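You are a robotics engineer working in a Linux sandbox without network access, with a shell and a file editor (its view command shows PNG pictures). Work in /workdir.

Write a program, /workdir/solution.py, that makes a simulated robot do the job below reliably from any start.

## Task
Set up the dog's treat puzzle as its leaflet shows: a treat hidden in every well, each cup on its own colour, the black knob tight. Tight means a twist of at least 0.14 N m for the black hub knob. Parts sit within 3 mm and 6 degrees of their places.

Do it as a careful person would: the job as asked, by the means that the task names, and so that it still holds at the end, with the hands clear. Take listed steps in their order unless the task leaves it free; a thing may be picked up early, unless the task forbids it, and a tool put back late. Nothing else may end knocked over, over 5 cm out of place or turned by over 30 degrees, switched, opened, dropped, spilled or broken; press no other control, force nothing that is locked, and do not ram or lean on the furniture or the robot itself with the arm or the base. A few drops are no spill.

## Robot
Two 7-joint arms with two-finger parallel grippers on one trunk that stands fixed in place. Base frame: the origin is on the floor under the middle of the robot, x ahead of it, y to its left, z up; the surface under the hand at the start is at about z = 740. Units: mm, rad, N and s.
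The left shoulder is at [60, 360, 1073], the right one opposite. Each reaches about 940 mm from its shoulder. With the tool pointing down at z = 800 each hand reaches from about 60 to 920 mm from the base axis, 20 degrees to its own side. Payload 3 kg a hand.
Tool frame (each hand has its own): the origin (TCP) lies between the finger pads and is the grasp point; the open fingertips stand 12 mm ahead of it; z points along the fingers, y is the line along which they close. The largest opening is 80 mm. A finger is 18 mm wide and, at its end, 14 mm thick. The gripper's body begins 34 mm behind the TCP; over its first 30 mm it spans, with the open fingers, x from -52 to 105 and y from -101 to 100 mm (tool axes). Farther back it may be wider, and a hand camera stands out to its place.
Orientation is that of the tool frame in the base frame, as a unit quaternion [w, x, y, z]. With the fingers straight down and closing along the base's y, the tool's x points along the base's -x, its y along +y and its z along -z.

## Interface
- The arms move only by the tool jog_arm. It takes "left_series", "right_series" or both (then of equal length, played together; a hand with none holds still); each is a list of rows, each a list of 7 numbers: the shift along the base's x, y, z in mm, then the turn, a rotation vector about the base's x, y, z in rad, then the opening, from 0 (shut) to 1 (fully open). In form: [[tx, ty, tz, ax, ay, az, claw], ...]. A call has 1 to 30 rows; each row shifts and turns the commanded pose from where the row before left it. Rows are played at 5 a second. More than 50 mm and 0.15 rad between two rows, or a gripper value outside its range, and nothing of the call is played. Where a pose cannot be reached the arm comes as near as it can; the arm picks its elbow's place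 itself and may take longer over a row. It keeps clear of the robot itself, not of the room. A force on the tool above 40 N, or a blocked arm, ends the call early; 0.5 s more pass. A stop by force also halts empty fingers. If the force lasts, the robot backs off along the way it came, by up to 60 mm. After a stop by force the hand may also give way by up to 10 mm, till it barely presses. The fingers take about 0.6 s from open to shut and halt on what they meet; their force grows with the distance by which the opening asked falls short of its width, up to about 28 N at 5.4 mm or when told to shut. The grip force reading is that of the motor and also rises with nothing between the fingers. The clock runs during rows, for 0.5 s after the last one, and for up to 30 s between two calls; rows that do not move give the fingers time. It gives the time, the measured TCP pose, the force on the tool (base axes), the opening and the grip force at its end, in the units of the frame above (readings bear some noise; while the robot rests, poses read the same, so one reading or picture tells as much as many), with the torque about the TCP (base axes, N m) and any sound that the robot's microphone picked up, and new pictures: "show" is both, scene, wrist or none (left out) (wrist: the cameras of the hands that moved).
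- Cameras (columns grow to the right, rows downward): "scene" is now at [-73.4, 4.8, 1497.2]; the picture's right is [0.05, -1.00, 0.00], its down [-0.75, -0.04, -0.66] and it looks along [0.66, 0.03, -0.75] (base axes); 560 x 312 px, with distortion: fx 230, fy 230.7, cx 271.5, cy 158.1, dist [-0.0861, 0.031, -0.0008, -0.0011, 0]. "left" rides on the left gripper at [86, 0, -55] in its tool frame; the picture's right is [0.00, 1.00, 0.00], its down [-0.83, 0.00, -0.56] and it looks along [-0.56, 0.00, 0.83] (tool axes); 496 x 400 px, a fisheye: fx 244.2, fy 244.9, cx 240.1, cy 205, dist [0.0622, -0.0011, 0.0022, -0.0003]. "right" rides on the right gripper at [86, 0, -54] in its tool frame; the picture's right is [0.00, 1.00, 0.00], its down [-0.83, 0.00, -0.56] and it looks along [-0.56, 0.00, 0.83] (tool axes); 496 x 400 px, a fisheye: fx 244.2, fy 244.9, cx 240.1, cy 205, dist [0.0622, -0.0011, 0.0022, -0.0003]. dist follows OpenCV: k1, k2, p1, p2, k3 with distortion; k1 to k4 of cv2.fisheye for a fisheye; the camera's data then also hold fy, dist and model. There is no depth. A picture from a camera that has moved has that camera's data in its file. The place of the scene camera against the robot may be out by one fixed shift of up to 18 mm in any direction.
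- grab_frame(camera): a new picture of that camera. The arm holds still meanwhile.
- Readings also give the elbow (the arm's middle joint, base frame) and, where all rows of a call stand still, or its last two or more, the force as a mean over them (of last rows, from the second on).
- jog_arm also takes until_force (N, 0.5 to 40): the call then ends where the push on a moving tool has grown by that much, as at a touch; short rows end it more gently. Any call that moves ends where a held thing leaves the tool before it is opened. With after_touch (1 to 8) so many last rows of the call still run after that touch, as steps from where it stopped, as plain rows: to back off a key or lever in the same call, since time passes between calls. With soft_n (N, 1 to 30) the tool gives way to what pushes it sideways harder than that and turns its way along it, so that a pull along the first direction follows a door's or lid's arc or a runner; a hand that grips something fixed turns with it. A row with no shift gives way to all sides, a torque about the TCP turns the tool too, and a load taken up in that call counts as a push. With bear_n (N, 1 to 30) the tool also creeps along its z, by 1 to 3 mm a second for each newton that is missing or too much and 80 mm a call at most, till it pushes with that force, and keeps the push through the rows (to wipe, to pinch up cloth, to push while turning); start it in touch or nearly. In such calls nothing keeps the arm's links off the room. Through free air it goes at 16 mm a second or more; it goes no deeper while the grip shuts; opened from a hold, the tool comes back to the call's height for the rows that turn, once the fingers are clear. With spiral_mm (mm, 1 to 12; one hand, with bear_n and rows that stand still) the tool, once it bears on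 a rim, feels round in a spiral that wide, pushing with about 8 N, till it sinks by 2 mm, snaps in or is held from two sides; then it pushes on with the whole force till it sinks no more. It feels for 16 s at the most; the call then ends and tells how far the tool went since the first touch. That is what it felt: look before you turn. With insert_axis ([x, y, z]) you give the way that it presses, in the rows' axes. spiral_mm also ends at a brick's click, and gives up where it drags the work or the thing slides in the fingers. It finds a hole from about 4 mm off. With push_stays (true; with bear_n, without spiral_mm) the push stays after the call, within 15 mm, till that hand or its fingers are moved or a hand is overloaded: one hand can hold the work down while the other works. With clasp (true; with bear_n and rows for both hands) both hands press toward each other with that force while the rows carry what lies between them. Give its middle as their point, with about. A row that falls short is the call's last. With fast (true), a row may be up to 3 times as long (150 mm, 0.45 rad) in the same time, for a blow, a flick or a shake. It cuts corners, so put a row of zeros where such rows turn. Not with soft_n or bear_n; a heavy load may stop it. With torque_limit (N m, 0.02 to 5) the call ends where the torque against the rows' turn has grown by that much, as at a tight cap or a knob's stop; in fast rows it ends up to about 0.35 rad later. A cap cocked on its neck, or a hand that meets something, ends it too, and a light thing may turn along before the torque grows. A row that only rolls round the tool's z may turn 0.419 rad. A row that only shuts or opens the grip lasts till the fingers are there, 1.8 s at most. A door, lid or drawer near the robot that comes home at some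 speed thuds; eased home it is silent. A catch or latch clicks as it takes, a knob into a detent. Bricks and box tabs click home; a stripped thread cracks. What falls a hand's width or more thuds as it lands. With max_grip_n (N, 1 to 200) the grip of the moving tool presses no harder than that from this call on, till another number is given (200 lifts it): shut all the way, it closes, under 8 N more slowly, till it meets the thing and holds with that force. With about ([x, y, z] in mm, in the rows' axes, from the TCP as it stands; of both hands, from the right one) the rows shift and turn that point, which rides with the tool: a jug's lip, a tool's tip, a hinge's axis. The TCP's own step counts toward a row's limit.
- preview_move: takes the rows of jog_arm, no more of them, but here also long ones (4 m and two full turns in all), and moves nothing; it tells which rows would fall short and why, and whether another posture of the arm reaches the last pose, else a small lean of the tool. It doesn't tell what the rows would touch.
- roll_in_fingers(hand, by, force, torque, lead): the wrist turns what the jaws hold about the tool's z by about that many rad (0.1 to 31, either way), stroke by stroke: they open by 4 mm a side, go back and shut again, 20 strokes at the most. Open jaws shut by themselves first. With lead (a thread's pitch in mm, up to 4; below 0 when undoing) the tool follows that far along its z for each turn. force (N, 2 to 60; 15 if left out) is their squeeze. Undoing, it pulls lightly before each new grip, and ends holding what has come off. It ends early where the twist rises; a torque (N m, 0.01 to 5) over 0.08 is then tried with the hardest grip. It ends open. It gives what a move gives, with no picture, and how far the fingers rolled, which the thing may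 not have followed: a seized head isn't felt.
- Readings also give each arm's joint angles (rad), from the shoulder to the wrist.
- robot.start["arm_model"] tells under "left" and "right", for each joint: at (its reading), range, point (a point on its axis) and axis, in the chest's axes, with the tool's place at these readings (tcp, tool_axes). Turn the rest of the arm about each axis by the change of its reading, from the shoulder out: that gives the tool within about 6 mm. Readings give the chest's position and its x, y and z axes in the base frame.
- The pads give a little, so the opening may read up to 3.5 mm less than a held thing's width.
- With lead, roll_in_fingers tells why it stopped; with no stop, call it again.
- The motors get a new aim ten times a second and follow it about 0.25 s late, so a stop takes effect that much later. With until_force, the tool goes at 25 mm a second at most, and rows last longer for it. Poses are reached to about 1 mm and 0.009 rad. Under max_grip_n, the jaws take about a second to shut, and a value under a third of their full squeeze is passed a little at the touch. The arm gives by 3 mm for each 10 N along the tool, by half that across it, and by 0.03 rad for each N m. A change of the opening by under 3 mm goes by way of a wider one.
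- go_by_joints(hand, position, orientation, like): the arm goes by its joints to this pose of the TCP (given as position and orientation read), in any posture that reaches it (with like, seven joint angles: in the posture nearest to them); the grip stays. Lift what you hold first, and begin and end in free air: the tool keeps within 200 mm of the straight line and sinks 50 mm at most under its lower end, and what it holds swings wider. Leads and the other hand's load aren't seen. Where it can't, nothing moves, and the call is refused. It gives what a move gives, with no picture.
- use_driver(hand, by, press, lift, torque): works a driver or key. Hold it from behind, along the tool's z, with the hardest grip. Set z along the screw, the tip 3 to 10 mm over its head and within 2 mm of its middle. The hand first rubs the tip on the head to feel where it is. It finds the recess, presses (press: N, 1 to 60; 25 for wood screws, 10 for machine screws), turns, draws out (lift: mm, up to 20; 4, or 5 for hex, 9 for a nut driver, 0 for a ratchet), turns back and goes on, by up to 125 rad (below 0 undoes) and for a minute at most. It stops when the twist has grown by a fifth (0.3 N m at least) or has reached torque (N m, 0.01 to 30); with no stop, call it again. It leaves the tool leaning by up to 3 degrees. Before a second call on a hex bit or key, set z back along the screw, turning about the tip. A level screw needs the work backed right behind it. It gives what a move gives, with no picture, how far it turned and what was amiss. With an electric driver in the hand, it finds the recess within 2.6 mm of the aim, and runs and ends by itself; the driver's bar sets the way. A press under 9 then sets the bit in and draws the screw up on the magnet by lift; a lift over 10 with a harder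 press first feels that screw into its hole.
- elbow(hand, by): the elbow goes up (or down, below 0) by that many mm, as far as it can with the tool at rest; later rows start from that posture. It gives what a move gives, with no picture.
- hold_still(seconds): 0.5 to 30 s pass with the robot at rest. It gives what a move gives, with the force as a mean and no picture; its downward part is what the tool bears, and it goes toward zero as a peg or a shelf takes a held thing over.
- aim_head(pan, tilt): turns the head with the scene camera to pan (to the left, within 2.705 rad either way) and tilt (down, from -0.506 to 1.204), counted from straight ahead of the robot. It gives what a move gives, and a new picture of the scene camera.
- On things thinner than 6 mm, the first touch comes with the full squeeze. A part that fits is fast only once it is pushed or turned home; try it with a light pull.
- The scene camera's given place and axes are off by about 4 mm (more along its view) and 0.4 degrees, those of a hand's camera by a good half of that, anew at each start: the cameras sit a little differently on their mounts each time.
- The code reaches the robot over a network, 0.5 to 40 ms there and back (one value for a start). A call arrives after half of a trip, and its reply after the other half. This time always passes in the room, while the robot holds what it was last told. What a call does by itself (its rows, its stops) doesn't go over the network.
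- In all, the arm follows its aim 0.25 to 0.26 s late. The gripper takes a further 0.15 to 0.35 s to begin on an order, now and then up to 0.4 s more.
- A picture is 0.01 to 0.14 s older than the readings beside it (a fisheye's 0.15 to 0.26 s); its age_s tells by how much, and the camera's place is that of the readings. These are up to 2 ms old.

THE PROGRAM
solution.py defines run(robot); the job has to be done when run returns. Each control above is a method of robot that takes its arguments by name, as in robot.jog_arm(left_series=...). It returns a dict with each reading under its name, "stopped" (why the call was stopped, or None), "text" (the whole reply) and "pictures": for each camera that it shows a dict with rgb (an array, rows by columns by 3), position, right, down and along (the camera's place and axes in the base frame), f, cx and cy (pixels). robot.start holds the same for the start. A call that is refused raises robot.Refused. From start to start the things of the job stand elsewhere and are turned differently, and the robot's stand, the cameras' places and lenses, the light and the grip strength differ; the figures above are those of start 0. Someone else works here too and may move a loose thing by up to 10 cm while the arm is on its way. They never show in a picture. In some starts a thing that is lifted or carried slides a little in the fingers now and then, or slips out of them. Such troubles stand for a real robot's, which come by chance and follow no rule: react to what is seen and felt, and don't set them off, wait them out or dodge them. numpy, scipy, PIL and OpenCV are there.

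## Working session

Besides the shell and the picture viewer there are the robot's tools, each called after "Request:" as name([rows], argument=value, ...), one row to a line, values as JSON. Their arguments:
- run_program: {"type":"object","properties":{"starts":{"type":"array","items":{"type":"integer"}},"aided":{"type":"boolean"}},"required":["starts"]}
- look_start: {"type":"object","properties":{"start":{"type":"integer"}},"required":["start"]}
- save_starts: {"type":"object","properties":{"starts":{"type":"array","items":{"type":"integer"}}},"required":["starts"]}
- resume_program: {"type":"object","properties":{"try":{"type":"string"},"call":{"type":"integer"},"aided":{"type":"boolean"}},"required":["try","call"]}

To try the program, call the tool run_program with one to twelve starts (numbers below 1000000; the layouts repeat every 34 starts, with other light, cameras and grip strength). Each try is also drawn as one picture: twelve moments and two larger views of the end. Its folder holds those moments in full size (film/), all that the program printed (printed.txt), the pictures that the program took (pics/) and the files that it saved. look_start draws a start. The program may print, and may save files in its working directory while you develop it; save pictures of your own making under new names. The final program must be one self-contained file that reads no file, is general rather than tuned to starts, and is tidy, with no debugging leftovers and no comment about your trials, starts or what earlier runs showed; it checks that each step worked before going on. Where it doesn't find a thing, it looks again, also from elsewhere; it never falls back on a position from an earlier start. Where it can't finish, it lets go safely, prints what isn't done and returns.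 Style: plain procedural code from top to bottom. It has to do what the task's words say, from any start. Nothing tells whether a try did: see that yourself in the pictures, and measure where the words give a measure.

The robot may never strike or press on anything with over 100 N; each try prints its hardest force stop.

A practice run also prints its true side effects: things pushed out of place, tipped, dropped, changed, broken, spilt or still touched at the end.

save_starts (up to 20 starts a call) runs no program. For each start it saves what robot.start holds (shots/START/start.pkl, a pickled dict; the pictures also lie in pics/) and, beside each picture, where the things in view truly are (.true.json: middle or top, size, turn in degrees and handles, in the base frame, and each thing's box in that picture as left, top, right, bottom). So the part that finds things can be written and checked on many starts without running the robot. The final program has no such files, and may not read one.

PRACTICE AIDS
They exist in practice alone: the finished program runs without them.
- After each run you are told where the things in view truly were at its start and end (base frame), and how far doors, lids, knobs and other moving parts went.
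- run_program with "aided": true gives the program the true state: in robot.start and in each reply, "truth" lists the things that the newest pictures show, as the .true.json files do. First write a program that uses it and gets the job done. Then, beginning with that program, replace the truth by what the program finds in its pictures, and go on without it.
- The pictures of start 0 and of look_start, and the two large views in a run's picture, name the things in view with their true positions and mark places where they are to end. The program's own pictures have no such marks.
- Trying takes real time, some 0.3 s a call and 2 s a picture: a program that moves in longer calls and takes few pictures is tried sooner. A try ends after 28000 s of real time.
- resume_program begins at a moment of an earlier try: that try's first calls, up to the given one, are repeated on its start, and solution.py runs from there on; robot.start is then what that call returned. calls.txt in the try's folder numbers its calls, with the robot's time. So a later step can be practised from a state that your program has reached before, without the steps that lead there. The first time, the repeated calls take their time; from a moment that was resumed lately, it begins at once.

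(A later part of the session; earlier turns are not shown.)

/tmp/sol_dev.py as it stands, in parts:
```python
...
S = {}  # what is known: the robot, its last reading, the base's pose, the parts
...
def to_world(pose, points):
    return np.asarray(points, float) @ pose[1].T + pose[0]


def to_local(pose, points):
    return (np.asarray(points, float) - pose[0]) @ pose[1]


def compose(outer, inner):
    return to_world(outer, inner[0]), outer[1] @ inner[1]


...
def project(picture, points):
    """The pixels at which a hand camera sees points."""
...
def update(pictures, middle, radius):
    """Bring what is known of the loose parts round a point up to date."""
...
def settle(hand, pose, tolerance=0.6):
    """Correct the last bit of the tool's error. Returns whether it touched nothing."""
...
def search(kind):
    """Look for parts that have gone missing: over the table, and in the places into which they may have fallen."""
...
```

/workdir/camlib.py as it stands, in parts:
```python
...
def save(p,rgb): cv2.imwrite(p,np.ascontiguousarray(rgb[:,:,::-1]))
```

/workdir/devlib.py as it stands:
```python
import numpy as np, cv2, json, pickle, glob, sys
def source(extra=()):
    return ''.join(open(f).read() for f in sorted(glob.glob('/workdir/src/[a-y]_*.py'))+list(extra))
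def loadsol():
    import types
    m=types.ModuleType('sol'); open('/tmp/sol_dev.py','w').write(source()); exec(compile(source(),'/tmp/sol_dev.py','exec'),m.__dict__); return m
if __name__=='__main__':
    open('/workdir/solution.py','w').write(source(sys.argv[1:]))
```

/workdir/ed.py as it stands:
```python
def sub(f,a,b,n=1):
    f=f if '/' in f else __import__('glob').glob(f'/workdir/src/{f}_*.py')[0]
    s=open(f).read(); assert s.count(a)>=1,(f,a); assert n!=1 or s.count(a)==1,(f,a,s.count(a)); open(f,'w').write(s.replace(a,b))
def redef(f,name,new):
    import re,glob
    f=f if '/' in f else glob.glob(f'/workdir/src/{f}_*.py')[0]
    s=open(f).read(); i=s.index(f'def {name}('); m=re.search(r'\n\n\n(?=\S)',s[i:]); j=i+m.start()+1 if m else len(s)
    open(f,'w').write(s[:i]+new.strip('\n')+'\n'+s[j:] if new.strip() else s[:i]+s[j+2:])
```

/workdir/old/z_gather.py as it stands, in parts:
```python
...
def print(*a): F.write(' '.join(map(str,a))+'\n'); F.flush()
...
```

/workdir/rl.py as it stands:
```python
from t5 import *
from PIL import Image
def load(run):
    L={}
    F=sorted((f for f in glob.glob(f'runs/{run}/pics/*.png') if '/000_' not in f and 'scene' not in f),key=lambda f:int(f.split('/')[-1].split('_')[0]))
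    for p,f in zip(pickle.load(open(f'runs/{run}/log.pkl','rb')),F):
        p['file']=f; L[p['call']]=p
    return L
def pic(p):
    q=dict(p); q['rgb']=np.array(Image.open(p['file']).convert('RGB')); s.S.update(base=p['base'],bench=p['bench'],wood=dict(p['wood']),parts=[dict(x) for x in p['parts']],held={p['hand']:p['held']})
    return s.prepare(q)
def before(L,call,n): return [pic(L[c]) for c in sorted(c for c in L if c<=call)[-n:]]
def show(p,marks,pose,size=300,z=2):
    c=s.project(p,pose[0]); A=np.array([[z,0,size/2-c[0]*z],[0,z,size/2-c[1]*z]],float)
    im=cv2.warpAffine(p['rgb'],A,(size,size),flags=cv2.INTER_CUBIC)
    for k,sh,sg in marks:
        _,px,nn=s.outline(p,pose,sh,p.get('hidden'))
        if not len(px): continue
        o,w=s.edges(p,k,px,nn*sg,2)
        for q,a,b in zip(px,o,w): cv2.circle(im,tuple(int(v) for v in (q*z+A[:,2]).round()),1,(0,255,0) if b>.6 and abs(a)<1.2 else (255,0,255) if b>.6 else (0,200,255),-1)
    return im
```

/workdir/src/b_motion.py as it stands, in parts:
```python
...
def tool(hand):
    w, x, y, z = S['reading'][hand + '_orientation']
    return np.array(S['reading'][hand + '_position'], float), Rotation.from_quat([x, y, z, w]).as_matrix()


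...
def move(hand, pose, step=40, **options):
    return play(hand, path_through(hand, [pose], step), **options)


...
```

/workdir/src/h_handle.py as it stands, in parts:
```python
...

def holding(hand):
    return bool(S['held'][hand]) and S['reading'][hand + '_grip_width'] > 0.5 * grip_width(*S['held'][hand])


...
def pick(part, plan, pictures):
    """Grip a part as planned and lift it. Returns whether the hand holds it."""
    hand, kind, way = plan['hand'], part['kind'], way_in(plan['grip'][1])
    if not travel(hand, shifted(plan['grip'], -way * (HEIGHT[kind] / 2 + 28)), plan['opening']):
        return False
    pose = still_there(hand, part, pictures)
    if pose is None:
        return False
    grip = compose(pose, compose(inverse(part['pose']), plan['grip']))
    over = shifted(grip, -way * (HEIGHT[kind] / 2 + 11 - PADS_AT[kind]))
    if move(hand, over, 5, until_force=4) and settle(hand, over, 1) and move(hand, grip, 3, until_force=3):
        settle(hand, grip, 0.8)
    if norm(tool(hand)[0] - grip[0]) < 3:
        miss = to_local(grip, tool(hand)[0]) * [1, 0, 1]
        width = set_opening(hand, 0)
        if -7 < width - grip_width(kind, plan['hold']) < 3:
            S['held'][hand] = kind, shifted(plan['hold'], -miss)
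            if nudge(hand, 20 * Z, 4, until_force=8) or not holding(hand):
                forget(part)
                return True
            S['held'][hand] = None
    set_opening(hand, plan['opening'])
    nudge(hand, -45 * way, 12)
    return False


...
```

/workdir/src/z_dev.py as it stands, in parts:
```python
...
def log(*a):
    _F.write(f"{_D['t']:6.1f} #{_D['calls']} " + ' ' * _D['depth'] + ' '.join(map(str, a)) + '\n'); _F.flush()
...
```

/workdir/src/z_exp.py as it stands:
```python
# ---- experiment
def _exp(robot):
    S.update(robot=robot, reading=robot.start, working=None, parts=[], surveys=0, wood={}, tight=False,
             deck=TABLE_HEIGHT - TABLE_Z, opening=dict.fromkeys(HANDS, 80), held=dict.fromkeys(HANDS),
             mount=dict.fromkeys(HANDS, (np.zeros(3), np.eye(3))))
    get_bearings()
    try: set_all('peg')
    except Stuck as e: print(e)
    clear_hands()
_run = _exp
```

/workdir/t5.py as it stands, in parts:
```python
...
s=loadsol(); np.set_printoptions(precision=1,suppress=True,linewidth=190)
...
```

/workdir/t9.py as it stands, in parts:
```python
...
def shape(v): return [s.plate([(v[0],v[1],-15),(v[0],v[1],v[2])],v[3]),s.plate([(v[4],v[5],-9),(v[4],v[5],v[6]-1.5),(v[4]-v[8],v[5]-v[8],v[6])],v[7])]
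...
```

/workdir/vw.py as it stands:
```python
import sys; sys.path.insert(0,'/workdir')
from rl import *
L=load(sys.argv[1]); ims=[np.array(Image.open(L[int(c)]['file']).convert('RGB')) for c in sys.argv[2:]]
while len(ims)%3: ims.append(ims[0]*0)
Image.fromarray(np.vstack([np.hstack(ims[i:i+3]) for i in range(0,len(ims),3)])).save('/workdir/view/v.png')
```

```bash
cd /workdir; awk '/#204/{f=1} f' runs/029_start67/log.txt | cut -c1-220 | sed -n 5,40p; sed -n '137,143p' runs/029_start67/calls.txt | cut -c1-400; ls runs/029_start67/film; python3 vw.py 029_start67 137
```

```text
 548.8 #213  inspect -> right peg([ 248.8 -258.9  -14. ] l0 y0.0) s1.99 err[0.2 0.5 0. ] t0 y78.0
 548.8 #213  make_plan -> NONE
 548.8 #213 bring peg [ 12 -95   6] barred 0
 548.8 #213  make_plan -> right ([ 241.9 -263.2    0.5] l60 y-153.5) o41 [([ -90.2 -239.9   -5. ] l0 y0.0) [0]]
 576.9 #219  inspect -> right peg([ 248.7 -258.7  -14. ] l0 y0.0) s2.01 err[0.  0.7 0. ] t0 y78.0
 576.9 #219  make_plan -> right ([ 241.7 -263.1    0.5] l60 y-153.5) o41 [([ -90.2 -239.9   -5. ] l0 y0.0) [0]]
 600.4 #223   still_there -> [-0.1 -0.1  0.3] err[-0.1  0.6  0.3] t0 y78.0 [97 67 91] fill1.00
 606.5 #227   > jog_arm {'until_force': 3} [ 242.3 -263.3    4.3] F [-1.1, 0.3, -0.4] T [-0.01, 0.0, 0.02] w 41.0 | STOP TOUCH 
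 608.5 #229  pick -> False w41.0 None
 608.5 #229 bring peg [ 12 -95   6] barred 1
 608.5 #229  make_plan -> right ([ 241.7 -263.1    0.5] l60 y-153.5) o41 [([ -90.2 -239.9   -5. ] l0 y0.0) [0]]
 633.3 #236  inspect -> right peg([ 248.9 -258.9  -14. ] l0 y0.0) s1.98 err[0.3 0.5 0. ] t0 y78.0
 633.3 #236  make_plan -> NONE
 633.3 #236 bring peg [ 12 -95   6] barred 0
 633.3 #236  make_plan -> right ([ 242.  -263.3    0.5] l60 y-153.5) o41 [([ -90.2 -239.9   -5. ] l0 y0.0) [0]]
 662.2 #242  inspect -> right peg([ 248.8 -259.1  -14. ] l0 y0.0) s1.98 err[0.2 0.2 0. ] t0 y78.0
 662.2 #242  make_plan -> right ([ 241.9 -263.5    0.5] l60 y-153.5) o41 [([ -90.2 -239.9   -5. ] l0 y0.0) [0]]
 685.9 #246   still_there -> [-0.   0.1  0.4] err[0.2 0.3 0.4] t0 y78.0 [91 64 92] fill1.00
 691.8 #250    > jog_arm {'until_force': 4} [ 241.6 -263.7    2.1] F [0.4, 0.9, -0.1] T [0.04, -0.03, 0.0] w 40.9 | STOP TOUCH 
 691.8 #250   settle -> False [-0.2 -0.2  1.2]
 694.7 #252  pick -> True w21.7 [peg ([-9.3  0.  15.2] l60 y-150.0)]
 694.7 #253  put_down right ([ -90.2 -239.9   -5. ] l0 y-150.0) ([ -90.2 -239.9   -5. ] l0 y0.0)
 705.0 #256   check_hold -> ([-9.1  0.3 15.2] l60 y-150.0) pitch60.0 err[ 0.3 -0.6  1.3] t4 y-73.0 [91] [91] [91] [89]
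 715.1 #263    > jog_arm {'until_force': 2} [ -86.1 -232.2   11.4] F [0.4, 0.3, 0.9] T [-0.04, -0.03, 0.01] w 21.6 | STOP TOUCH 
 715.1 #263   lower -> 0.9 ([ -90.2 -239.9   -5. ] l0 y-150.0) xy[-0.5  0.4]
 717.5 #265 bring peg [ 12 -95   6] barred 0
 725.2 #271  inspect -> right peg([ -93.3 -237.9   -5. ] l0 y0.0) s1.96 err[-0.9  0.5 -0. ] t0 y-72.0
 725.2 #271  make_plan -> right ([ -93.3 -237.9   12.5] l0 y60.0) o41 None
 730.9 #274   still_there -> [ 0.2 -0.2  0.6] err[-0.7  0.4  0.6] t0 y-72.0 [92 80 91] fill0.81
 739.4 #280  pick -> True w21.8 [peg ([-0.4  0.  17.8] l0 y60.0)]
 742.7 #283  check_hold -> ([-0.4  0.4 18.1] l0 y60.0) pitch0.3 err[-0.4  0.3  0.3] t1 y-72.0 [59] [57] [56] [23]
 742.7 #283  follow_base -> True [704.5 -48.  776. ] y-0.05 [84]
 751.1 #287   lower -> 0.6 ([ 12.1 -95.4   6. ] l0 y-0.1) xy[0.1 0.1]
 760.2 #296  follow_base -> True [704.4 -47.5 776. ] y-0.03 [80 76]
 760.2 #296  offset_of -> peg ([-0.2 -0.6  2.2] l1 y-0.0) [98 68] fill0.99 goal-true err[-0.6  1.5  0. ] t0 y-73.0
 760.2 #296 clear_hands
137 255.0 s grab_frame
138 257.0 s jog_arm
139 257.9 s jog_arm
140 258.8 s jog_arm
141 260.5 s jog_arm
142 261.2 s jog_arm
143 262.6 s jog_arm
00_0s.png
01_26s.png
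02_54s.png
03_77s.png
04_103s.png
05_163s.png
06_218s.png
07_275s.png
08_400s.png
09_488s.png
10_609s.png
11_766s.png
```

View /workdir/runs/029_start67/film.png

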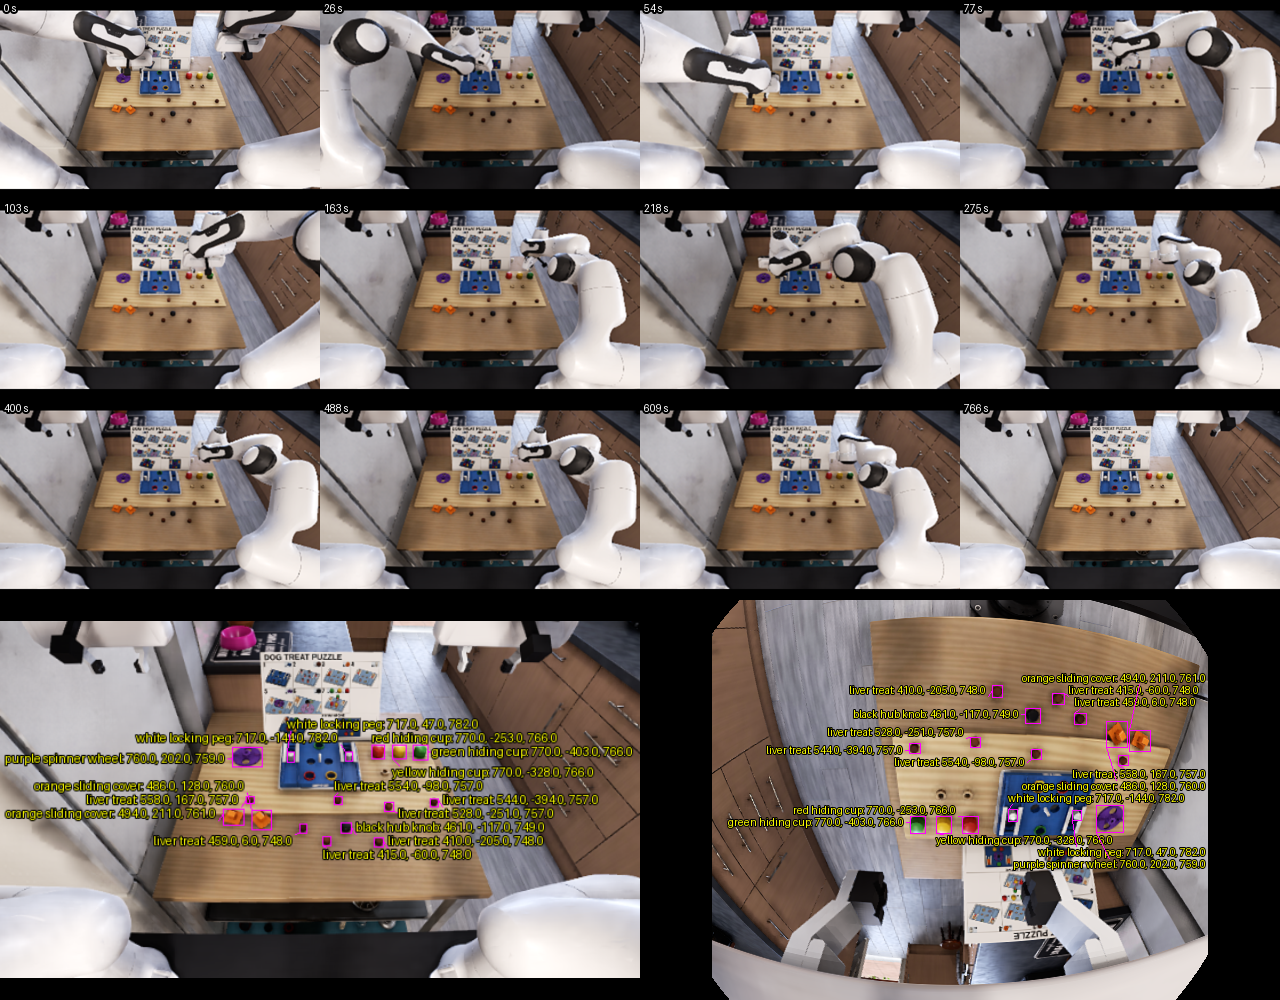

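View /workdir/view/v.png

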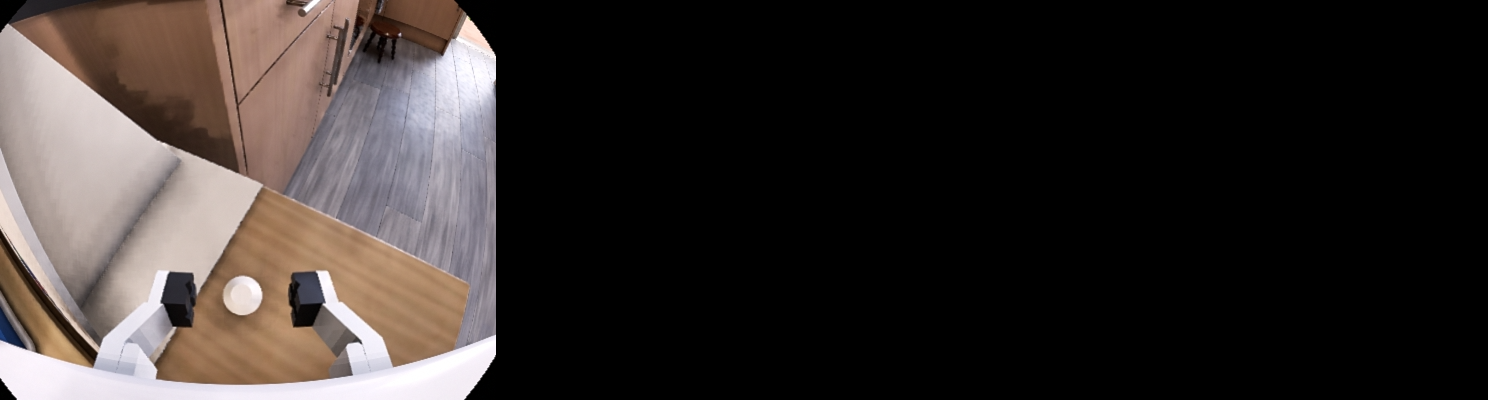

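```bash
cd /workdir; python3 - <<'EOF'
import re,glob,numpy as np
for pre in ('02[0478]','029'):
    out=[]
    for f in sorted(glob.glob(f'runs/{pre}*/log.txt')):
        L=open(f).read().split('\n')
        for i,l in enumerate(L):
            if 'TOUCH' in l and any(' pick -> ' in x for x in L[i+1:i+3]) and 'still_there' in ''.join(L[i-3:i]):
                F=np.array(eval(re.search(r' F (\[.*?\])',l).group(1))); out.append((round(float(np.linalg.norm(F)),1),re.search(r"force': (\d)",l).group(1),'T' if any('pick -> True' in x for x in L[i+1:i+3]) else 'F'))
    print(pre,sorted(out))
EOF
```

```text
02[0478] [(0.5, '3', 'T'), (0.6, '3', 'F'), (0.8, '3', 'T'), (1.0, '3', 'T'), (1.2, '3', 'T'), (1.3, '3', 'T'), (3.2, '3', 'T')]
029 [(0.4, '3', 'F'), (0.4, '3', 'F'), (0.4, '3', 'F'), (0.6, '3', 'F'), (0.6, '3', 'F'), (0.6, '3', 'F'), (0.6, '3', 'F'), (0.6, '3', 'F'), (0.7, '3', 'F'), (0.7, '3', 'F'), (0.8, '3', 'F'), (0.8, '3', 'F'), (0.9, '3', 'F'), (0.9, '3', 'F'), (1.0, '3', 'F'), (1.0, '3', 'F'), (1.0, '4', 'T'), (1.1, '3', 'F'), (1.1, '3', 'F'), (1.1, '3', 'F'), (1.2, '3', 'F'), (1.3, '3', 'F')]
```

```bash
cd /workdir; export OMP_NUM_THREADS=1; cat > /tmp/e.py <<'EOF'
from ed import *
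sub('h','''def holding(hand):''','''def descend(hand, pose):
    """Move gently to a pose, or till a second touch in the same place. Returns whether the tool got there."""
    for _ in range(8):
        before = tool(hand)[0]
        if move(hand, pose, 3, until_force=3):
            return True
        if norm(tool(hand)[0] - before) < 1.5:
            break
    return False


def holding(hand):''')
sub('h','''settle(hand, over, 1) and move(hand, grip, 3, until_force=3):''','''settle(hand, over, 1) and descend(hand, grip):''')
EOF
PYTHONPATH=. python3 /tmp/e.py; python3 devlib.py src/z_dev.py src/z_exp.py
```

```text
(no output)
```

Request:
run_program(starts=[33,101,135,169], aided=true)

```text
start 33: the program ran to its end; ended at 651 s after 295 calls; force stops 0; side effects: none; picture: runs/030_start33/film.png
truly, at the start (base frame, mm): liver treat middle [459.0, 6.0, 748.0], turned -66.0 degrees; liver treat middle [554.0, -98.0, 757.0], turned 60.0 degrees; liver treat middle [558.0, 167.0, 757.0], turned -68.0 degrees; liver treat middle [415.0, -60.0, 748.0], turned 114.0 degrees; liver treat middle [544.0, -394.0, 757.0], turned -145.0 degrees; liver treat middle [410.0, -205.0, 748.0], turned 29.0 degrees; liver treat middle [528.0, -251.0, 757.0], turned -61.0 degrees; red hiding cup middle [770.0, -253.0, 766.0], turned -90.0 degrees; yellow hiding cup middle [770.0, -328.0, 766.0], turned -90.0 degrees; green hiding cup middle [770.0, -403.0, 766.0], turned -90.0 degrees; orange sliding cover middle [486.0, 128.0, 760.0], turned -47.0 degrees; white locking peg middle [953.0, -307.0, 762.0], turned 78.0 degrees; orange sliding cover middle [494.0, 210.0, 761.0], turned -17.0 degrees; white locking peg middle [838.0, -414.0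, 771.0], turned -65.0 degrees; purple spinner wheel middle [760.0, 202.0, 759.0], turned -90.0 degrees; black hub knob middle [461.0, -117.0, 749.0], turned 101.0 degrees
truly, at the end (base frame, mm): liver treat middle [459.0, 6.0, 748.0], turned -66.0 degrees; liver treat middle [554.0, -98.0, 757.0], turned 60.0 degrees; liver treat middle [558.0, 167.0, 757.0], turned -68.0 degrees; liver treat middle [415.0, -60.0, 748.0], turned 114.0 degrees; liver treat middle [544.0, -394.0, 757.0], turned -145.0 degrees; liver treat middle [410.0, -205.0, 748.0], turned 29.0 degrees; liver treat middle [528.0, -251.0, 757.0], turned -61.0 degrees; red hiding cup middle [770.0, -253.0, 766.0], turned -90.0 degrees; yellow hiding cup middle [770.0, -328.0, 766.0], turned -90.0 degrees; green hiding cup middle [770.0, -403.0, 766.0], turned -90.0 degrees; orange sliding cover middle [486.0, 128.0, 760.0], turned -47.0 degrees; white locking peg middle [718.0, -144.0, 782.0], turned -73.0 degrees; orange sliding cover middle [494.0, 210.0, 761.0], turned -17.0 degrees; white locking peg middle [717.0, 47.0, 782.0], turned -35.0 degrees; purple spinner wheel middle [760.0, 202.0, 759.0], turned -90.0 degrees; black hub knob middle [461.0, -117.0, 749.0], turned 101.0 degrees

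start 101: the program ran to its end; ended at 600 s after 317 calls; force stops 0; side effects: none; picture: runs/030_start101/film.png
truly, at the start (base frame, mm): liver treat middle [459.0, 6.0, 748.0], turned -66.0 degrees; liver treat middle [554.0, -98.0, 757.0], turned 60.0 degrees; liver treat middle [558.0, 167.0, 757.0], turned -68.0 degrees; liver treat middle [415.0, -60.0, 748.0], turned 114.0 degrees; liver treat middle [544.0, -394.0, 757.0], turned -145.0 degrees; liver treat middle [410.0, -205.0, 748.0], turned 29.0 degrees; liver treat middle [528.0, -251.0, 757.0], turned -61.0 degrees; red hiding cup middle [770.0, -253.0, 766.0], turned -90.0 degrees; yellow hiding cup middle [770.0, -328.0, 766.0], turned -90.0 degrees; green hiding cup middle [770.0, -403.0, 766.0], turned -90.0 degrees; orange sliding cover middle [486.0, 128.0, 760.0], turned -47.0 degrees; white locking peg middle [953.0, -307.0, 762.0], turned 78.0 degrees; orange sliding cover middle [494.0, 210.0, 761.0], turned -17.0 degrees; white locking peg middle [838.0, -414.0, 771.0], turned -65.0 degrees; purple spinner wheel middle [760.0, 202.0, 759.0], turned -90.0 degrees; black hub knob middle [461.0, -117.0, 749.0], turned 101.0 degrees
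truly, at the end (base frame, mm): liver treat middle [459.0, 6.0, 748.0], turned -66.0 degrees; liver treat middle [554.0, -98.0, 757.0], turned 60.0 degrees; liver treat middle [558.0, 167.0, 757.0], turned -68.0 degrees; liver treat middle [415.0, -60.0, 748.0], turned 114.0 degrees; liver treat middle [544.0, -394.0, 757.0], turned -145.0 degrees; liver treat middle [410.0, -205.0, 748.0], turned 29.0 degrees; liver treat middle [528.0, -251.0, 757.0], turned -61.0 degrees; red hiding cup middle [770.0, -253.0, 766.0], turned -90.0 degrees; yellow hiding cup middle [770.0, -328.0, 766.0], turned -90.0 degrees; green hiding cup middle [770.0, -403.0, 766.0], turned -90.0 degrees; orange sliding cover middle [486.0, 128.0, 760.0], turned -47.0 degrees; white locking peg middle [717.0, -144.0, 782.0], turned -72.0 degrees; orange sliding cover middle [494.0, 210.0, 761.0], turned -17.0 degrees; white locking peg middle [718.0, 46.0, 782.0], turned -35.0 degrees; purple spinner wheel middle [760.0, 202.0, 759.0], turned -90.0 degrees; black hub knob middle [461.0, -117.0, 749.0], turned 101.0 degrees

start 135: the program ran to its end; ended at 600 s after 320 calls; force stops 0; side effects: none; picture: runs/030_start135/film.png
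truly, at the start (base frame, mm): liver treat middle [459.0, 6.0, 748.0], turned -66.0 degrees; liver treat middle [554.0, -98.0, 757.0], turned 60.0 degrees; liver treat middle [558.0, 167.0, 757.0], turned -68.0 degrees; liver treat middle [415.0, -60.0, 748.0], turned 114.0 degrees; liver treat middle [544.0, -394.0, 757.0], turned -145.0 degrees; liver treat middle [410.0, -205.0, 748.0], turned 29.0 degrees; liver treat middle [528.0, -251.0, 757.0], turned -61.0 degrees; red hiding cup middle [770.0, -253.0, 766.0], turned -90.0 degrees; yellow hiding cup middle [770.0, -328.0, 766.0], turned -90.0 degrees; green hiding cup middle [770.0, -403.0, 766.0], turned -90.0 degrees; orange sliding cover middle [486.0, 128.0, 760.0], turned -47.0 degrees; white locking peg middle [953.0, -307.0, 762.0], turned 78.0 degrees; orange sliding cover middle [494.0, 210.0, 761.0], turned -17.0 degrees; white locking peg middle [838.0, -414.0, 771.0], turned -65.0 degrees; purple spinner wheel middle [760.0, 202.0, 759.0], turned -90.0 degrees; black hub knob middle [461.0, -117.0, 749.0], turned 101.0 degrees
truly, at the end (base frame, mm): liver treat middle [459.0, 6.0, 748.0], turned -66.0 degrees; liver treat middle [554.0, -98.0, 757.0], turned 60.0 degrees; liver treat middle [558.0, 167.0, 757.0], turned -68.0 degrees; liver treat middle [415.0, -60.0, 748.0], turned 114.0 degrees; liver treat middle [544.0, -394.0, 757.0], turned -145.0 degrees; liver treat middle [410.0, -205.0, 748.0], turned 29.0 degrees; liver treat middle [528.0, -251.0, 757.0], turned -61.0 degrees; red hiding cup middle [770.0, -253.0, 766.0], turned -90.0 degrees; yellow hiding cup middle [770.0, -328.0, 766.0], turned -90.0 degrees; green hiding cup middle [770.0, -403.0, 766.0], turned -90.0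 degrees; orange sliding cover middle [486.0, 128.0, 760.0], turned -47.0 degrees; white locking peg middle [717.0, -143.0, 782.0], turned -73.0 degrees; orange sliding cover middle [494.0, 210.0, 761.0], turned -17.0 degrees; white locking peg middle [716.0, 46.0, 782.0], turned -35.0 degrees; purple spinner wheel middle [760.0, 202.0, 759.0], turned -90.0 degrees; black hub knob middle [461.0, -117.0, 749.0], turned 101.0 degrees

start 169: the program ran to its end; ended at 481 s after 253 calls; force stops 0; side effects: none; picture: runs/030_start169/film.png
truly, at the start (base frame, mm): liver treat middle [459.0, 6.0, 748.0], turned -66.0 degrees; liver treat middle [554.0, -98.0, 757.0], turned 60.0 degrees; liver treat middle [558.0, 167.0, 757.0], turned -68.0 degrees; liver treat middle [415.0, -60.0, 748.0], turned 114.0 degrees; liver treat middle [544.0, -394.0, 757.0], turned -145.0 degrees; liver treat middle [410.0, -205.0, 748.0], turned 29.0 degrees; liver treat middle [528.0, -251.0, 757.0], turned -61.0 degrees; red hiding cup middle [770.0, -253.0, 766.0], turned -90.0 degrees; yellow hiding cup middle [770.0, -328.0, 766.0], turned -90.0 degrees; green hiding cup middle [770.0, -403.0, 766.0], turned -90.0 degrees; orange sliding cover middle [486.0, 128.0, 760.0], turned -47.0 degrees; white locking peg middle [953.0, -307.0, 762.0], turned 78.0 degrees; orange sliding cover middle [494.0, 211.0, 761.0], turned -17.0 degrees; white locking peg middle [838.0, -414.0, 771.0], turned -65.0 degrees; purple spinner wheel middle [760.0, 202.0, 759.0], turned -90.0 degrees; black hub knob middle [461.0, -117.0, 749.0], turned 101.0 degrees
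truly, at the end (base frame, mm): liver treat middle [459.0, 6.0, 748.0], turned -66.0 degrees; liver treat middle [554.0, -98.0, 757.0], turned 60.0 degrees; liver treat middle [558.0, 167.0, 757.0], turned -68.0 degrees; liver treat middle [415.0, -60.0, 748.0], turned 114.0 degrees; liver treat middle [544.0, -394.0, 757.0], turned -145.0 degrees; liver treat middle [410.0, -205.0, 748.0], turned 29.0 degrees; liver treat middle [528.0, -251.0, 757.0], turned -61.0 degrees; red hiding cup middle [770.0, -253.0, 766.0], turned -90.0 degrees; yellow hiding cup middle [770.0, -328.0, 766.0], turned -90.0 degrees; green hiding cup middle [770.0, -403.0, 766.0], turned -90.0 degrees; orange sliding cover middle [486.0, 128.0, 760.0], turned -47.0 degrees; white locking peg middle [718.0, -143.0, 782.0], turned -73.0 degrees; orange sliding cover middle [494.0, 211.0, 761.0], turned -17.0 degrees; white locking peg middle [717.0, 47.0, 782.0], turned -11.0 degrees; purple spinner wheel middle [760.0, 202.0, 759.0], turned -90.0 degrees; black hub knob middle [461.0, -117.0, 749.0], turned 101.0 degrees
```

```bash
cd /workdir; for r in 33 101 135 169; do echo == $r; awk '/bring peg \[ 12 -95/{f=1} f' runs/030_start$r/log.txt | grep -E "TOUCH|pick|settle|FAILED|PREVIEW|check_hold" | sed -E 's/ T \[[^]]*\]//' | cut -c1-140 | head -40; done
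```

```text
== 33
 246.1 #136   > jog_arm {'until_force': 3} [ 242.7 -265.1   17.1] F [-0.8, -1.2, -1.2] w 41.1 | STOP TOUCH 
 247.1 #137   > jog_arm {'until_force': 3} [ 242.8 -265.2   17.4] F [-0.5, -0.5, 0.5] w 41.1 | STOP TOUCH 
 249.2 #139  pick -> False w41.1 None
 336.3 #169   > jog_arm {'until_force': 3} [ 242.5 -264.9   14.5] F [0.1, -0.1, -0.5] w 41.1 | STOP TOUCH 
 337.2 #170   > jog_arm {'until_force': 3} [ 242.7 -265.4   14.7] F [-0.6, 0.1, -0.2] w 41.1 | STOP TOUCH 
 339.2 #172  pick -> False w41.1 None
 399.1 #194   > jog_arm {'until_force': 3} [ 242.6 -264.4   10.6] F [0.2, -0.6, 0.7] w 41.0 | STOP TOUCH 
 400.1 #195   > jog_arm {'until_force': 3} [ 242.5 -264.3    9.3] F [-0.6, 0.0, 0.2] w 41.0 | STOP TOUCH 
 402.1 #197  pick -> False w41.0 None
 488.8 #226   > jog_arm {'until_force': 3} [ 242.2 -263.6    8. ] F [0.1, 0.1, -0.1] w 41.0 | STOP TOUCH 
 489.8 #227   > jog_arm {'until_force': 3} [ 242.  -263.7    7.1] F [-0.3, 0.9, -0.3] w 41.0 | STOP TOUCH 
 491.9 #229  pick -> False w41.0 None
 578.1 #252   > jog_arm {'until_force': 3} [ 241.8 -264.2    3.7] F [-0.1, 0.0, 0.6] w 41.1 | STOP TOUCH 
 581.5 #255  pick -> True w22.1 [peg ([-8.9  0.  14.7] l60 y-150.0)]
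 591.9 #259   check_hold -> ([-8.9  0.4 14.4] l60 y-150.0) pitch59.7 err[ 0.9 -0.3  0.6] t5 y-73.0 [92] [88] [85] [81]
 598.8 #263   > jog_arm {'until_force': 2} [ -86.1 -233.1   11.1] F [-0.4, -0.7, 1.0] w 22.1 | STOP TOUCH 
 623.6 #279  pick -> True w21.9 [peg ([-0.3  0.  17.5] l0 y60.0)]
 626.8 #282  check_hold -> ([-0.3 -0.  17.8] l0 y60.0) pitch0.4 err[-0.1  0.7  0.4] t1 y-74.0 [61] [58] [57] [22]
 634.5 #285    > jog_arm {'until_force': 4} [ 12.4 -95.1  24.4] F [-0.3, 0.6, 0.4] w 21.9 | STOP TOUCH 
== 101
 267.7 #152   > jog_arm {'until_force': 3} [ 240.5 -265.8   12.9] F [-0.8, -0.1, -0.6] w 40.9 | STOP TOUCH 
 268.7 #153   > jog_arm {'until_force': 3} [ 241.8 -265.5   14. ] F [-0.5, 0.1, -0.3] w 40.9 | STOP TOUCH 
 269.7 #154   > jog_arm {'until_force': 3} [ 242.  -265.9   13.9] F [0.4, 0.3, 0.4] w 40.9 | STOP TOUCH 
 271.7 #156  pick -> False w40.9 None
 349.3 #187   > jog_arm {'until_force': 3} [ 241.7 -263.8   14.9] F [0.1, -0.1, -0.4] w 40.9 | STOP TOUCH 
 350.4 #188   > jog_arm {'until_force': 3} [ 241.8 -264.2   12.9] F [-0.4, 0.3, -0.2] w 40.9 | STOP TOUCH 
 351.4 #189   > jog_arm {'until_force': 3} [ 242.1 -264.2   12.6] F [0.6, 0.7, -0.1] w 40.9 | STOP TOUCH 
 353.4 #191  pick -> False w40.9 None
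 417.3 #215   > jog_arm {'until_force': 3} [ 241.7 -264.9   10.6] F [-0.6, 0.0, -0.4] w 40.6 | STOP TOUCH 
 418.4 #216   > jog_arm {'until_force': 3} [ 242.  -264.3   10.1] F [-0.2, 0.5, -0.3] w 40.6 | STOP TOUCH 
 420.4 #218  pick -> False w40.6 None
 520.4 #251   > jog_arm {'until_force': 3} [ 242.  -264.7    6. ] F [-0.3, 0.0, 0.0] w 41.0 | STOP TOUCH 
 521.4 #252   > jog_arm {'until_force': 3} [ 242.1 -263.     5.7] F [0.3, 0.4, -0.1] w 41.0 | STOP TOUCH 
 522.5 #253   > jog_arm {'until_force': 3} [ 242.  -264.4    2.1] F [-0.5, 0.3, -0.3] w 41.0 | STOP TOUCH 
 526.1 #257    > jog_arm {'until_force': 4} [ 243.  -263.2    0.6] F [0.0, -0.1, 0.2] w 41.0 | STOP TOUCH 
 526.1 #257   settle -> False [ 1.2  0.1 -0.2]
 528.7 #259  pick -> True w22.2 [peg ([-8.9  0.  13.3] l60 y-150.0)]
 539.1 #263   check_hold -> ([-8.9  0.1 13.2] l60 y-150.0) pitch59.8 err[ 0.9 -0.9  1. ] t5 y-73.0 [97] [96] [97] [92]
 548.7 #270    > jog_arm {'until_force': 2} [ -85.3 -233.3   10.9] F [0.7, -0.1, 1.6] w 22.2 | STOP TOUCH 
 571.5 #286  pick -> True w22.4 [peg ([-0.5  0.  17.2] l0 y60.0)]
 575.5 #300  check_hold -> ([-0.6 -0.  17.3] l0 y60.0) pitch0.3 err[0.3 0.1 0.9] t1 y-73.0 [60] [55] [55] [19]
== 135
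 271.7 #164   > jog_arm {'until_force': 3} [ 242.6 -265.4   17.2] F [-0.6, 0.3, -0.2] w 40.8 | STOP TOUCH 
 272.8 #165   > jog_arm {'until_force': 3} [ 243.  -265.5   15.5] F [0.2, 0.4, -0.4] w 40.8 | STOP TOUCH 
 273.9 #166   > jog_arm {'until_force': 3} [ 242.6 -264.7   14.4] F [0.2, 0.7, -0.3] w 40.8 | STOP TOUCH 
 276.2 #168  pick -> False w40.8 None
 358.6 #199   > jog_arm {'until_force': 3} [ 242.1 -263.7   13.7] F [-0.8, 0.1, -0.3] w 40.9 | STOP TOUCH 
 359.7 #200   > jog_arm {'until_force': 3} [ 242.3 -264.2   12.2] F [-0.1, -0.2, 0.3] w 40.9 | STOP TOUCH 
 360.8 #201   > jog_arm {'until_force': 3} [ 242.3 -263.5   11.3] F [-0.5, -0.5, -0.7] w 40.9 | STOP TOUCH 
 362.9 #203  pick -> False w40.9 None
 424.5 #226   > jog_arm {'until_force': 3} [ 242.7 -264.    10.9] F [-0.3, 0.5, -0.5] w 41.1 | STOP TOUCH 
 425.6 #227   > jog_arm {'until_force': 3} [ 242.4 -264.     9.2] F [-0.6, 0.8, 0.3] w 41.1 | STOP TOUCH 
 426.6 #228   > jog_arm {'until_force': 3} [ 242.5 -264.2    8.7] F [0.0, 0.8, 0.2] w 41.1 | STOP TOUCH 
 428.7 #230  pick -> False w41.1 None
 527.0 #262  pick -> True w21.9 [peg ([-8.4  0.  14.4] l60 y-150.0)]
 537.6 #266   check_hold -> ([-8.7  0.1 13.8] l60 y-150.0) pitch60.3 err[ 1.3  0.3 -0.1] t4 y-73.0 [89] [68] [67] [67]
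 545.0 #270    > jog_arm {'until_force': 2} [ -86.5 -233.2   10.2] F [-0.7, 0.1, -0.3] w 21.9 | STOP TOUCH 
 568.4 #285  pick -> True w21.9 [peg ([ 0.2  0.  17.2] l0 y60.0)]
 572.9 #299  check_hold -> ([ 0.2  0.2 17.5] l0 y60.0) pitch0.4 err[-0.1  0.3 -0. ] t1 y-73.0 [55] [52] [51] [22]
== 169
 258.5 #154   > jog_arm {'until_force': 3} [ 243.3 -264.7   18.6] F [0.2, -1.0, -0.2] w 40.3 | STOP TOUCH 
 259.5 #155   > jog_arm {'until_force': 3} [ 243.  -264.8   17.2] F [0.4, 0.1, -0.5] w 40.3 | STOP TOUCH 
 261.5 #157  pick -> False w40.3 None
 338.5 #178   > jog_arm {'until_force': 3} [ 243.8 -264.5   16. ] F [0.1, -0.1, -0.9] w 40.6 | STOP TOUCH 
 339.7 #179   > jog_arm {'until_force': 3} [ 242.6 -264.6   12.5] F [-0.2, -0.1, 0.8] w 40.6 | STOP TOUCH 
 340.8 #180   > jog_arm {'until_force': 3} [ 243.5 -264.9   10.5] F [0.0, 0.1, -0.5] w 40.6 | STOP TOUCH 
 341.9 #181   > jog_arm {'until_force': 3} [ 242.8 -264.6    8.9] F [0.2, -0.1, -0.4] w 40.6 | STOP TOUCH 
 342.8 #182   > jog_arm {'until_force': 3} [ 243.  -263.7    8.4] F [0.5, -0.4, 0.0] w 40.6 | STOP TOUCH 
 345.0 #184  pick -> False w40.6 None
 404.0 #203   > jog_arm {'until_force': 3} [ 240.8 -264.2   -0. ] F [0.3, -0.4, -0.4] w 40.7 | STOP TOUCH 
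 404.9 #204   > jog_arm {'until_force': 3} [ 242.1 -263.6    0.7] F [-0.1, -0.7, 0.5] w 40.7 | STOP TOUCH 
 408.3 #207  pick -> True w22.2 [peg ([-8.4  0.  14.3] l60 y-150.0)]
 418.6 #211   check_hold -> ([-7.9  0.4 14.5] l60 y-150.0) pitch60.2 err[-0.3 -0.5  0.8] t3 y-73.0 [89] [92] [93] [91]
 424.9 #214    > jog_arm {'until_force': 2} [ -84.9 -232.1   10.1] F [-0.1, -0.5, 0.7] w 22.2 | STOP TOUCH 
 451.9 #233  pick -> True w22.0 [peg ([-0.3  0.  17.9] l0 y60.0)]
 455.1 #236  check_hold -> ([-0.4  0.3 18. ] l0 y60.0) pitch0.3 err[-0.1  0.4 -0.3] t1 y-73.0 [51] [52] [52] [22]
 466.5 #243    > jog_arm {'until_force': 4} [ 12.1 -95.6  24.5] F [0.5, -0.2, 0.3] w 22.0 | STOP TOUCH 
```

```bash
cd /workdir; python3 - <<'EOF'
import cv2,glob,numpy as np
rows=[]
for r in ('030_start33','030_start101'):
    f=sorted(glob.glob(f'runs/{r}/film/*.png')); print(f[0],cv2.imread(f[0]).shape)
    a,b=cv2.imread(f[2]),cv2.imread(f[-1]); a=cv2.imread(f[0])
    h,w=a.shape[:2]
    crop=lambda im: cv2.resize(im[int(h*.05):int(h*.55),int(w*.36):int(w*.72)],None,fx=2000/w*0.9*0.75,fy=2000/w*0.9*0.75,interpolation=cv2.INTER_CUBIC)
    rows.append(np.hstack([crop(a),crop(b),crop(np.clip(cv2.absdiff(a,b).astype(int)*3,0,255).astype(np.uint8))]))
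cv2.imwrite('view/v.png',np.vstack(rows))
EOF
```

```text
runs/030_start33/film/00_0s.png (400, 640, 3)
runs/030_start101/film/00_0s.png (400, 640, 3)
```

View /workdir/view/v.png

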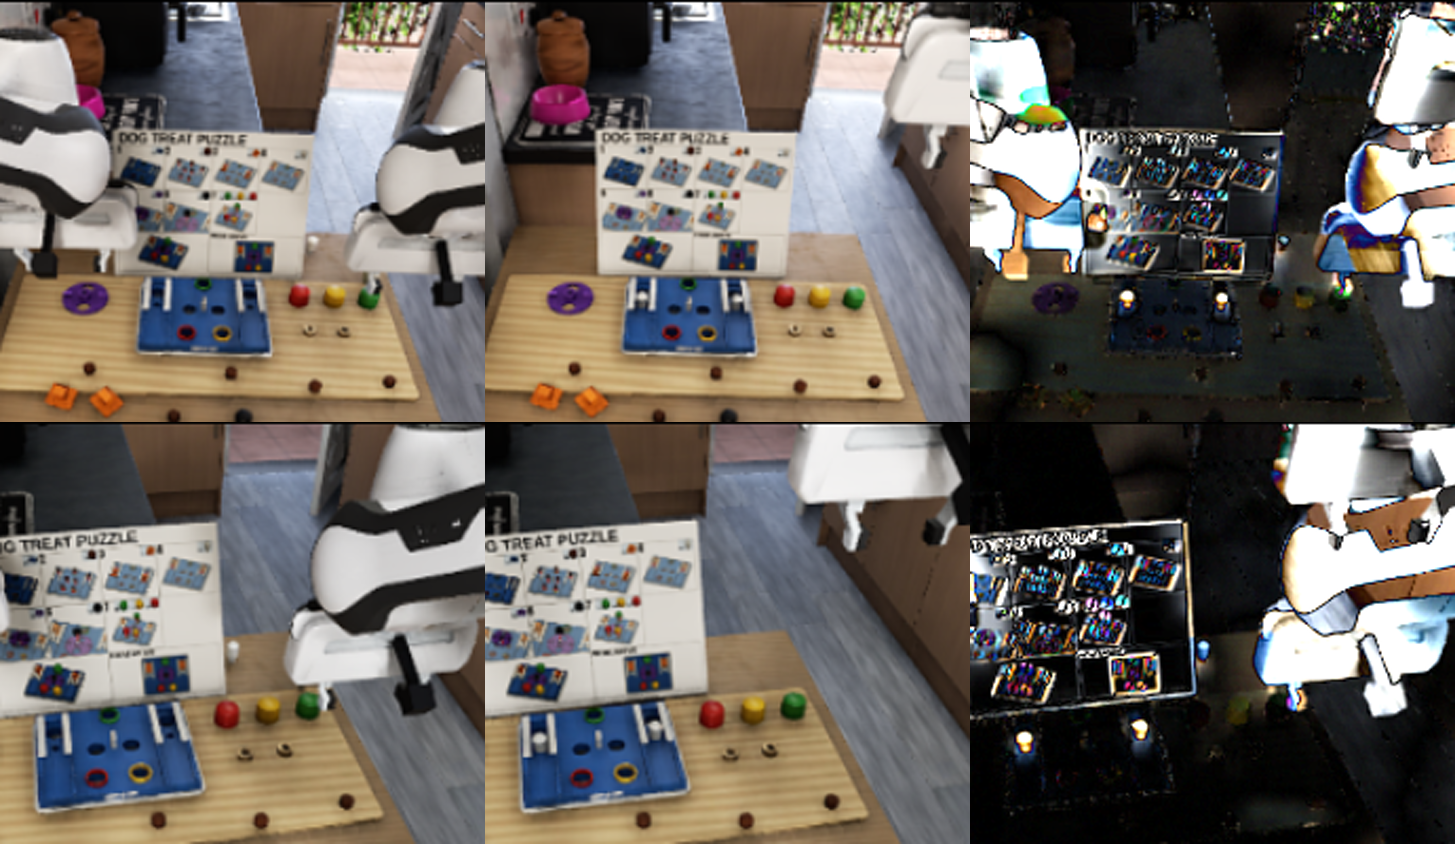

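```bash
cd /workdir; cat vw.py; cat rl.py | head -30; python3 - <<'EOF'
import pickle
P=pickle.load(open('/workdir/runs/030_start33/log.pkl','rb'))
print([(p['call'],p['hand'],[round(v) for v in p['tool'][0]]) for p in P if p['tool'][0][0]>780][:30])
T=P[-1]['truth']; print([t['name'] for t in T]); 
for p in P:
    for t in p['truth'] or []:
        if 'leaf' in t['name'] or 'stand' in t['name']: print(p['call'],t); break
EOF
```

```text
import sys; sys.path.insert(0,'/workdir')
from rl import *
L=load(sys.argv[1]); ims=[np.array(Image.open(L[int(c)]['file']).convert('RGB')) for c in sys.argv[2:]]
while len(ims)%3: ims.append(ims[0]*0)
Image.fromarray(np.vstack([np.hstack(ims[i:i+3]) for i in range(0,len(ims),3)])).save('/workdir/view/v.png')
from t5 import *
from PIL import Image
def load(run):
    L={}
    F=sorted((f for f in glob.glob(f'runs/{run}/pics/*.png') if '/000_' not in f and 'scene' not in f),key=lambda f:int(f.split('/')[-1].split('_')[0]))
    for p,f in zip(pickle.load(open(f'runs/{run}/log.pkl','rb')),F):
        p['file']=f; L[p['call']]=p
    return L
def pic(p):
    q=dict(p); q['rgb']=np.array(Image.open(p['file']).convert('RGB')); s.S.update(base=p['base'],bench=p['bench'],wood=dict(p['wood']),parts=[dict(x) for x in p['parts']],held={p['hand']:p['held']})
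    return s.prepare(q)
def before(L,call,n): return [pic(L[c]) for c in sorted(c for c in L if c<=call)[-n:]]
def show(p,marks,pose,size=300,z=2):
    c=s.project(p,pose[0]); A=np.array([[z,0,size/2-c[0]*z],[0,z,size/2-c[1]*z]],float)
    im=cv2.warpAffine(p['rgb'],A,(size,size),flags=cv2.INTER_CUBIC)
    for k,sh,sg in marks:
        _,px,nn=s.outline(p,pose,sh,p.get('hidden'))
        if not len(px): continue
        o,w=s.edges(p,k,px,nn*sg,2)
        for q,a,b in zip(px,o,w): cv2.circle(im,tuple(int(v) for v in (q*z+A[:,2]).round()),1,(0,255,0) if b>.6 and abs(a)<1.2 else (255,0,255) if b>.6 else (0,200,255),-1)
    return im
[(26, 'left', [824, 287, 928]), (29, 'left', [782, 329, 889]), (68, 'right', [824, -377, 929]), (89, 'right', [828, -409, 856]), (92, 'right', [833, -424, 854]), (95, 'right', [839, -414, 839]), (125, 'right', [919, -370, 866]), (129, 'right', [878, -374, 824]), (133, 'right', [950, -315, 826]), (142, 'right', [884, -371, 848]), (153, 'right', [882, -374, 823]), (156, 'right', [860, -287, 849]), (159, 'right', [861, -288, 849]), (162, 'right', [882, -374, 824]), (166, 'right', [948, -315, 827]), (175, 'right', [885, -373, 849]), (179, 'right', [881, -372, 822]), (182, 'right', [861, -289, 850]), (185, 'right', [861, -289, 848]), (188, 'right', [882, -372, 824]), (192, 'right', [949, -314, 826]), (200, 'right', [884, -371, 849]), (211, 'right', [882, -372, 824]), (214, 'right', [861, -288, 848]), (217, 'right', [861, -288, 848]), (220, 'right', [880, -372, 823]), (224, 'right', [948, -314, 826]), (232, 'right', [884, -372, 849]), (236, 'right', [882, -371, 822]), (239, 'right', [861, -289, 849])]
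['liver treat', 'liver treat', 'liver treat', 'liver treat', 'liver treat', 'liver treat', 'liver treat', 'red hiding cup', 'yellow hiding cup', 'green hiding cup', 'orange sliding cover', 'white locking peg', 'orange sliding cover', 'white locking peg', 'purple spinner wheel', 'black hub knob']
```

```bash
cd /workdir; export OMP_NUM_THREADS=1; cat > t41.py <<'EOF'
import sys
from rl import *
L=load(sys.argv[1]); ims=[]
for c in map(int,sys.argv[2:]):
    p=L[c]; s.S.update(base=p['base'],bench=p['bench'])
    im=cv2.resize(np.array(Image.open(p['file']).convert('RGB')),None,fx=1.5,fy=1.5,interpolation=cv2.INTER_CUBIC)
    pose=s.compose(p['bench'],s.LEAFLET_POSE)
    for a,b in (((0,-211,0),(315,-211,0)),((0,211,0),(315,211,0)),((0,-211,0),(0,211,0)),((315,-211,0),(315,211,0))):
        pts=s.to_world(pose,np.linspace(a,b,60)); q=s.to_local(p['pose'],pts); px=s.project(p,pts)
        for u,z in zip(px,q[:,2]):
            if z>0: cv2.circle(im,tuple(int(v) for v in (u*1.5).round()),1,(255,0,0),-1)
    cv2.putText(im,str(c),(5,20),0,.6,(255,255,0),2)
    ims.append(im)
Image.fromarray(np.vstack([np.hstack(ims[i:i+2]) for i in range(0,len(ims),2)])).save('/workdir/view/v.png')
EOF
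python3 t41.py 030_start33 68 125 129 133
```

```text
(no output)
```

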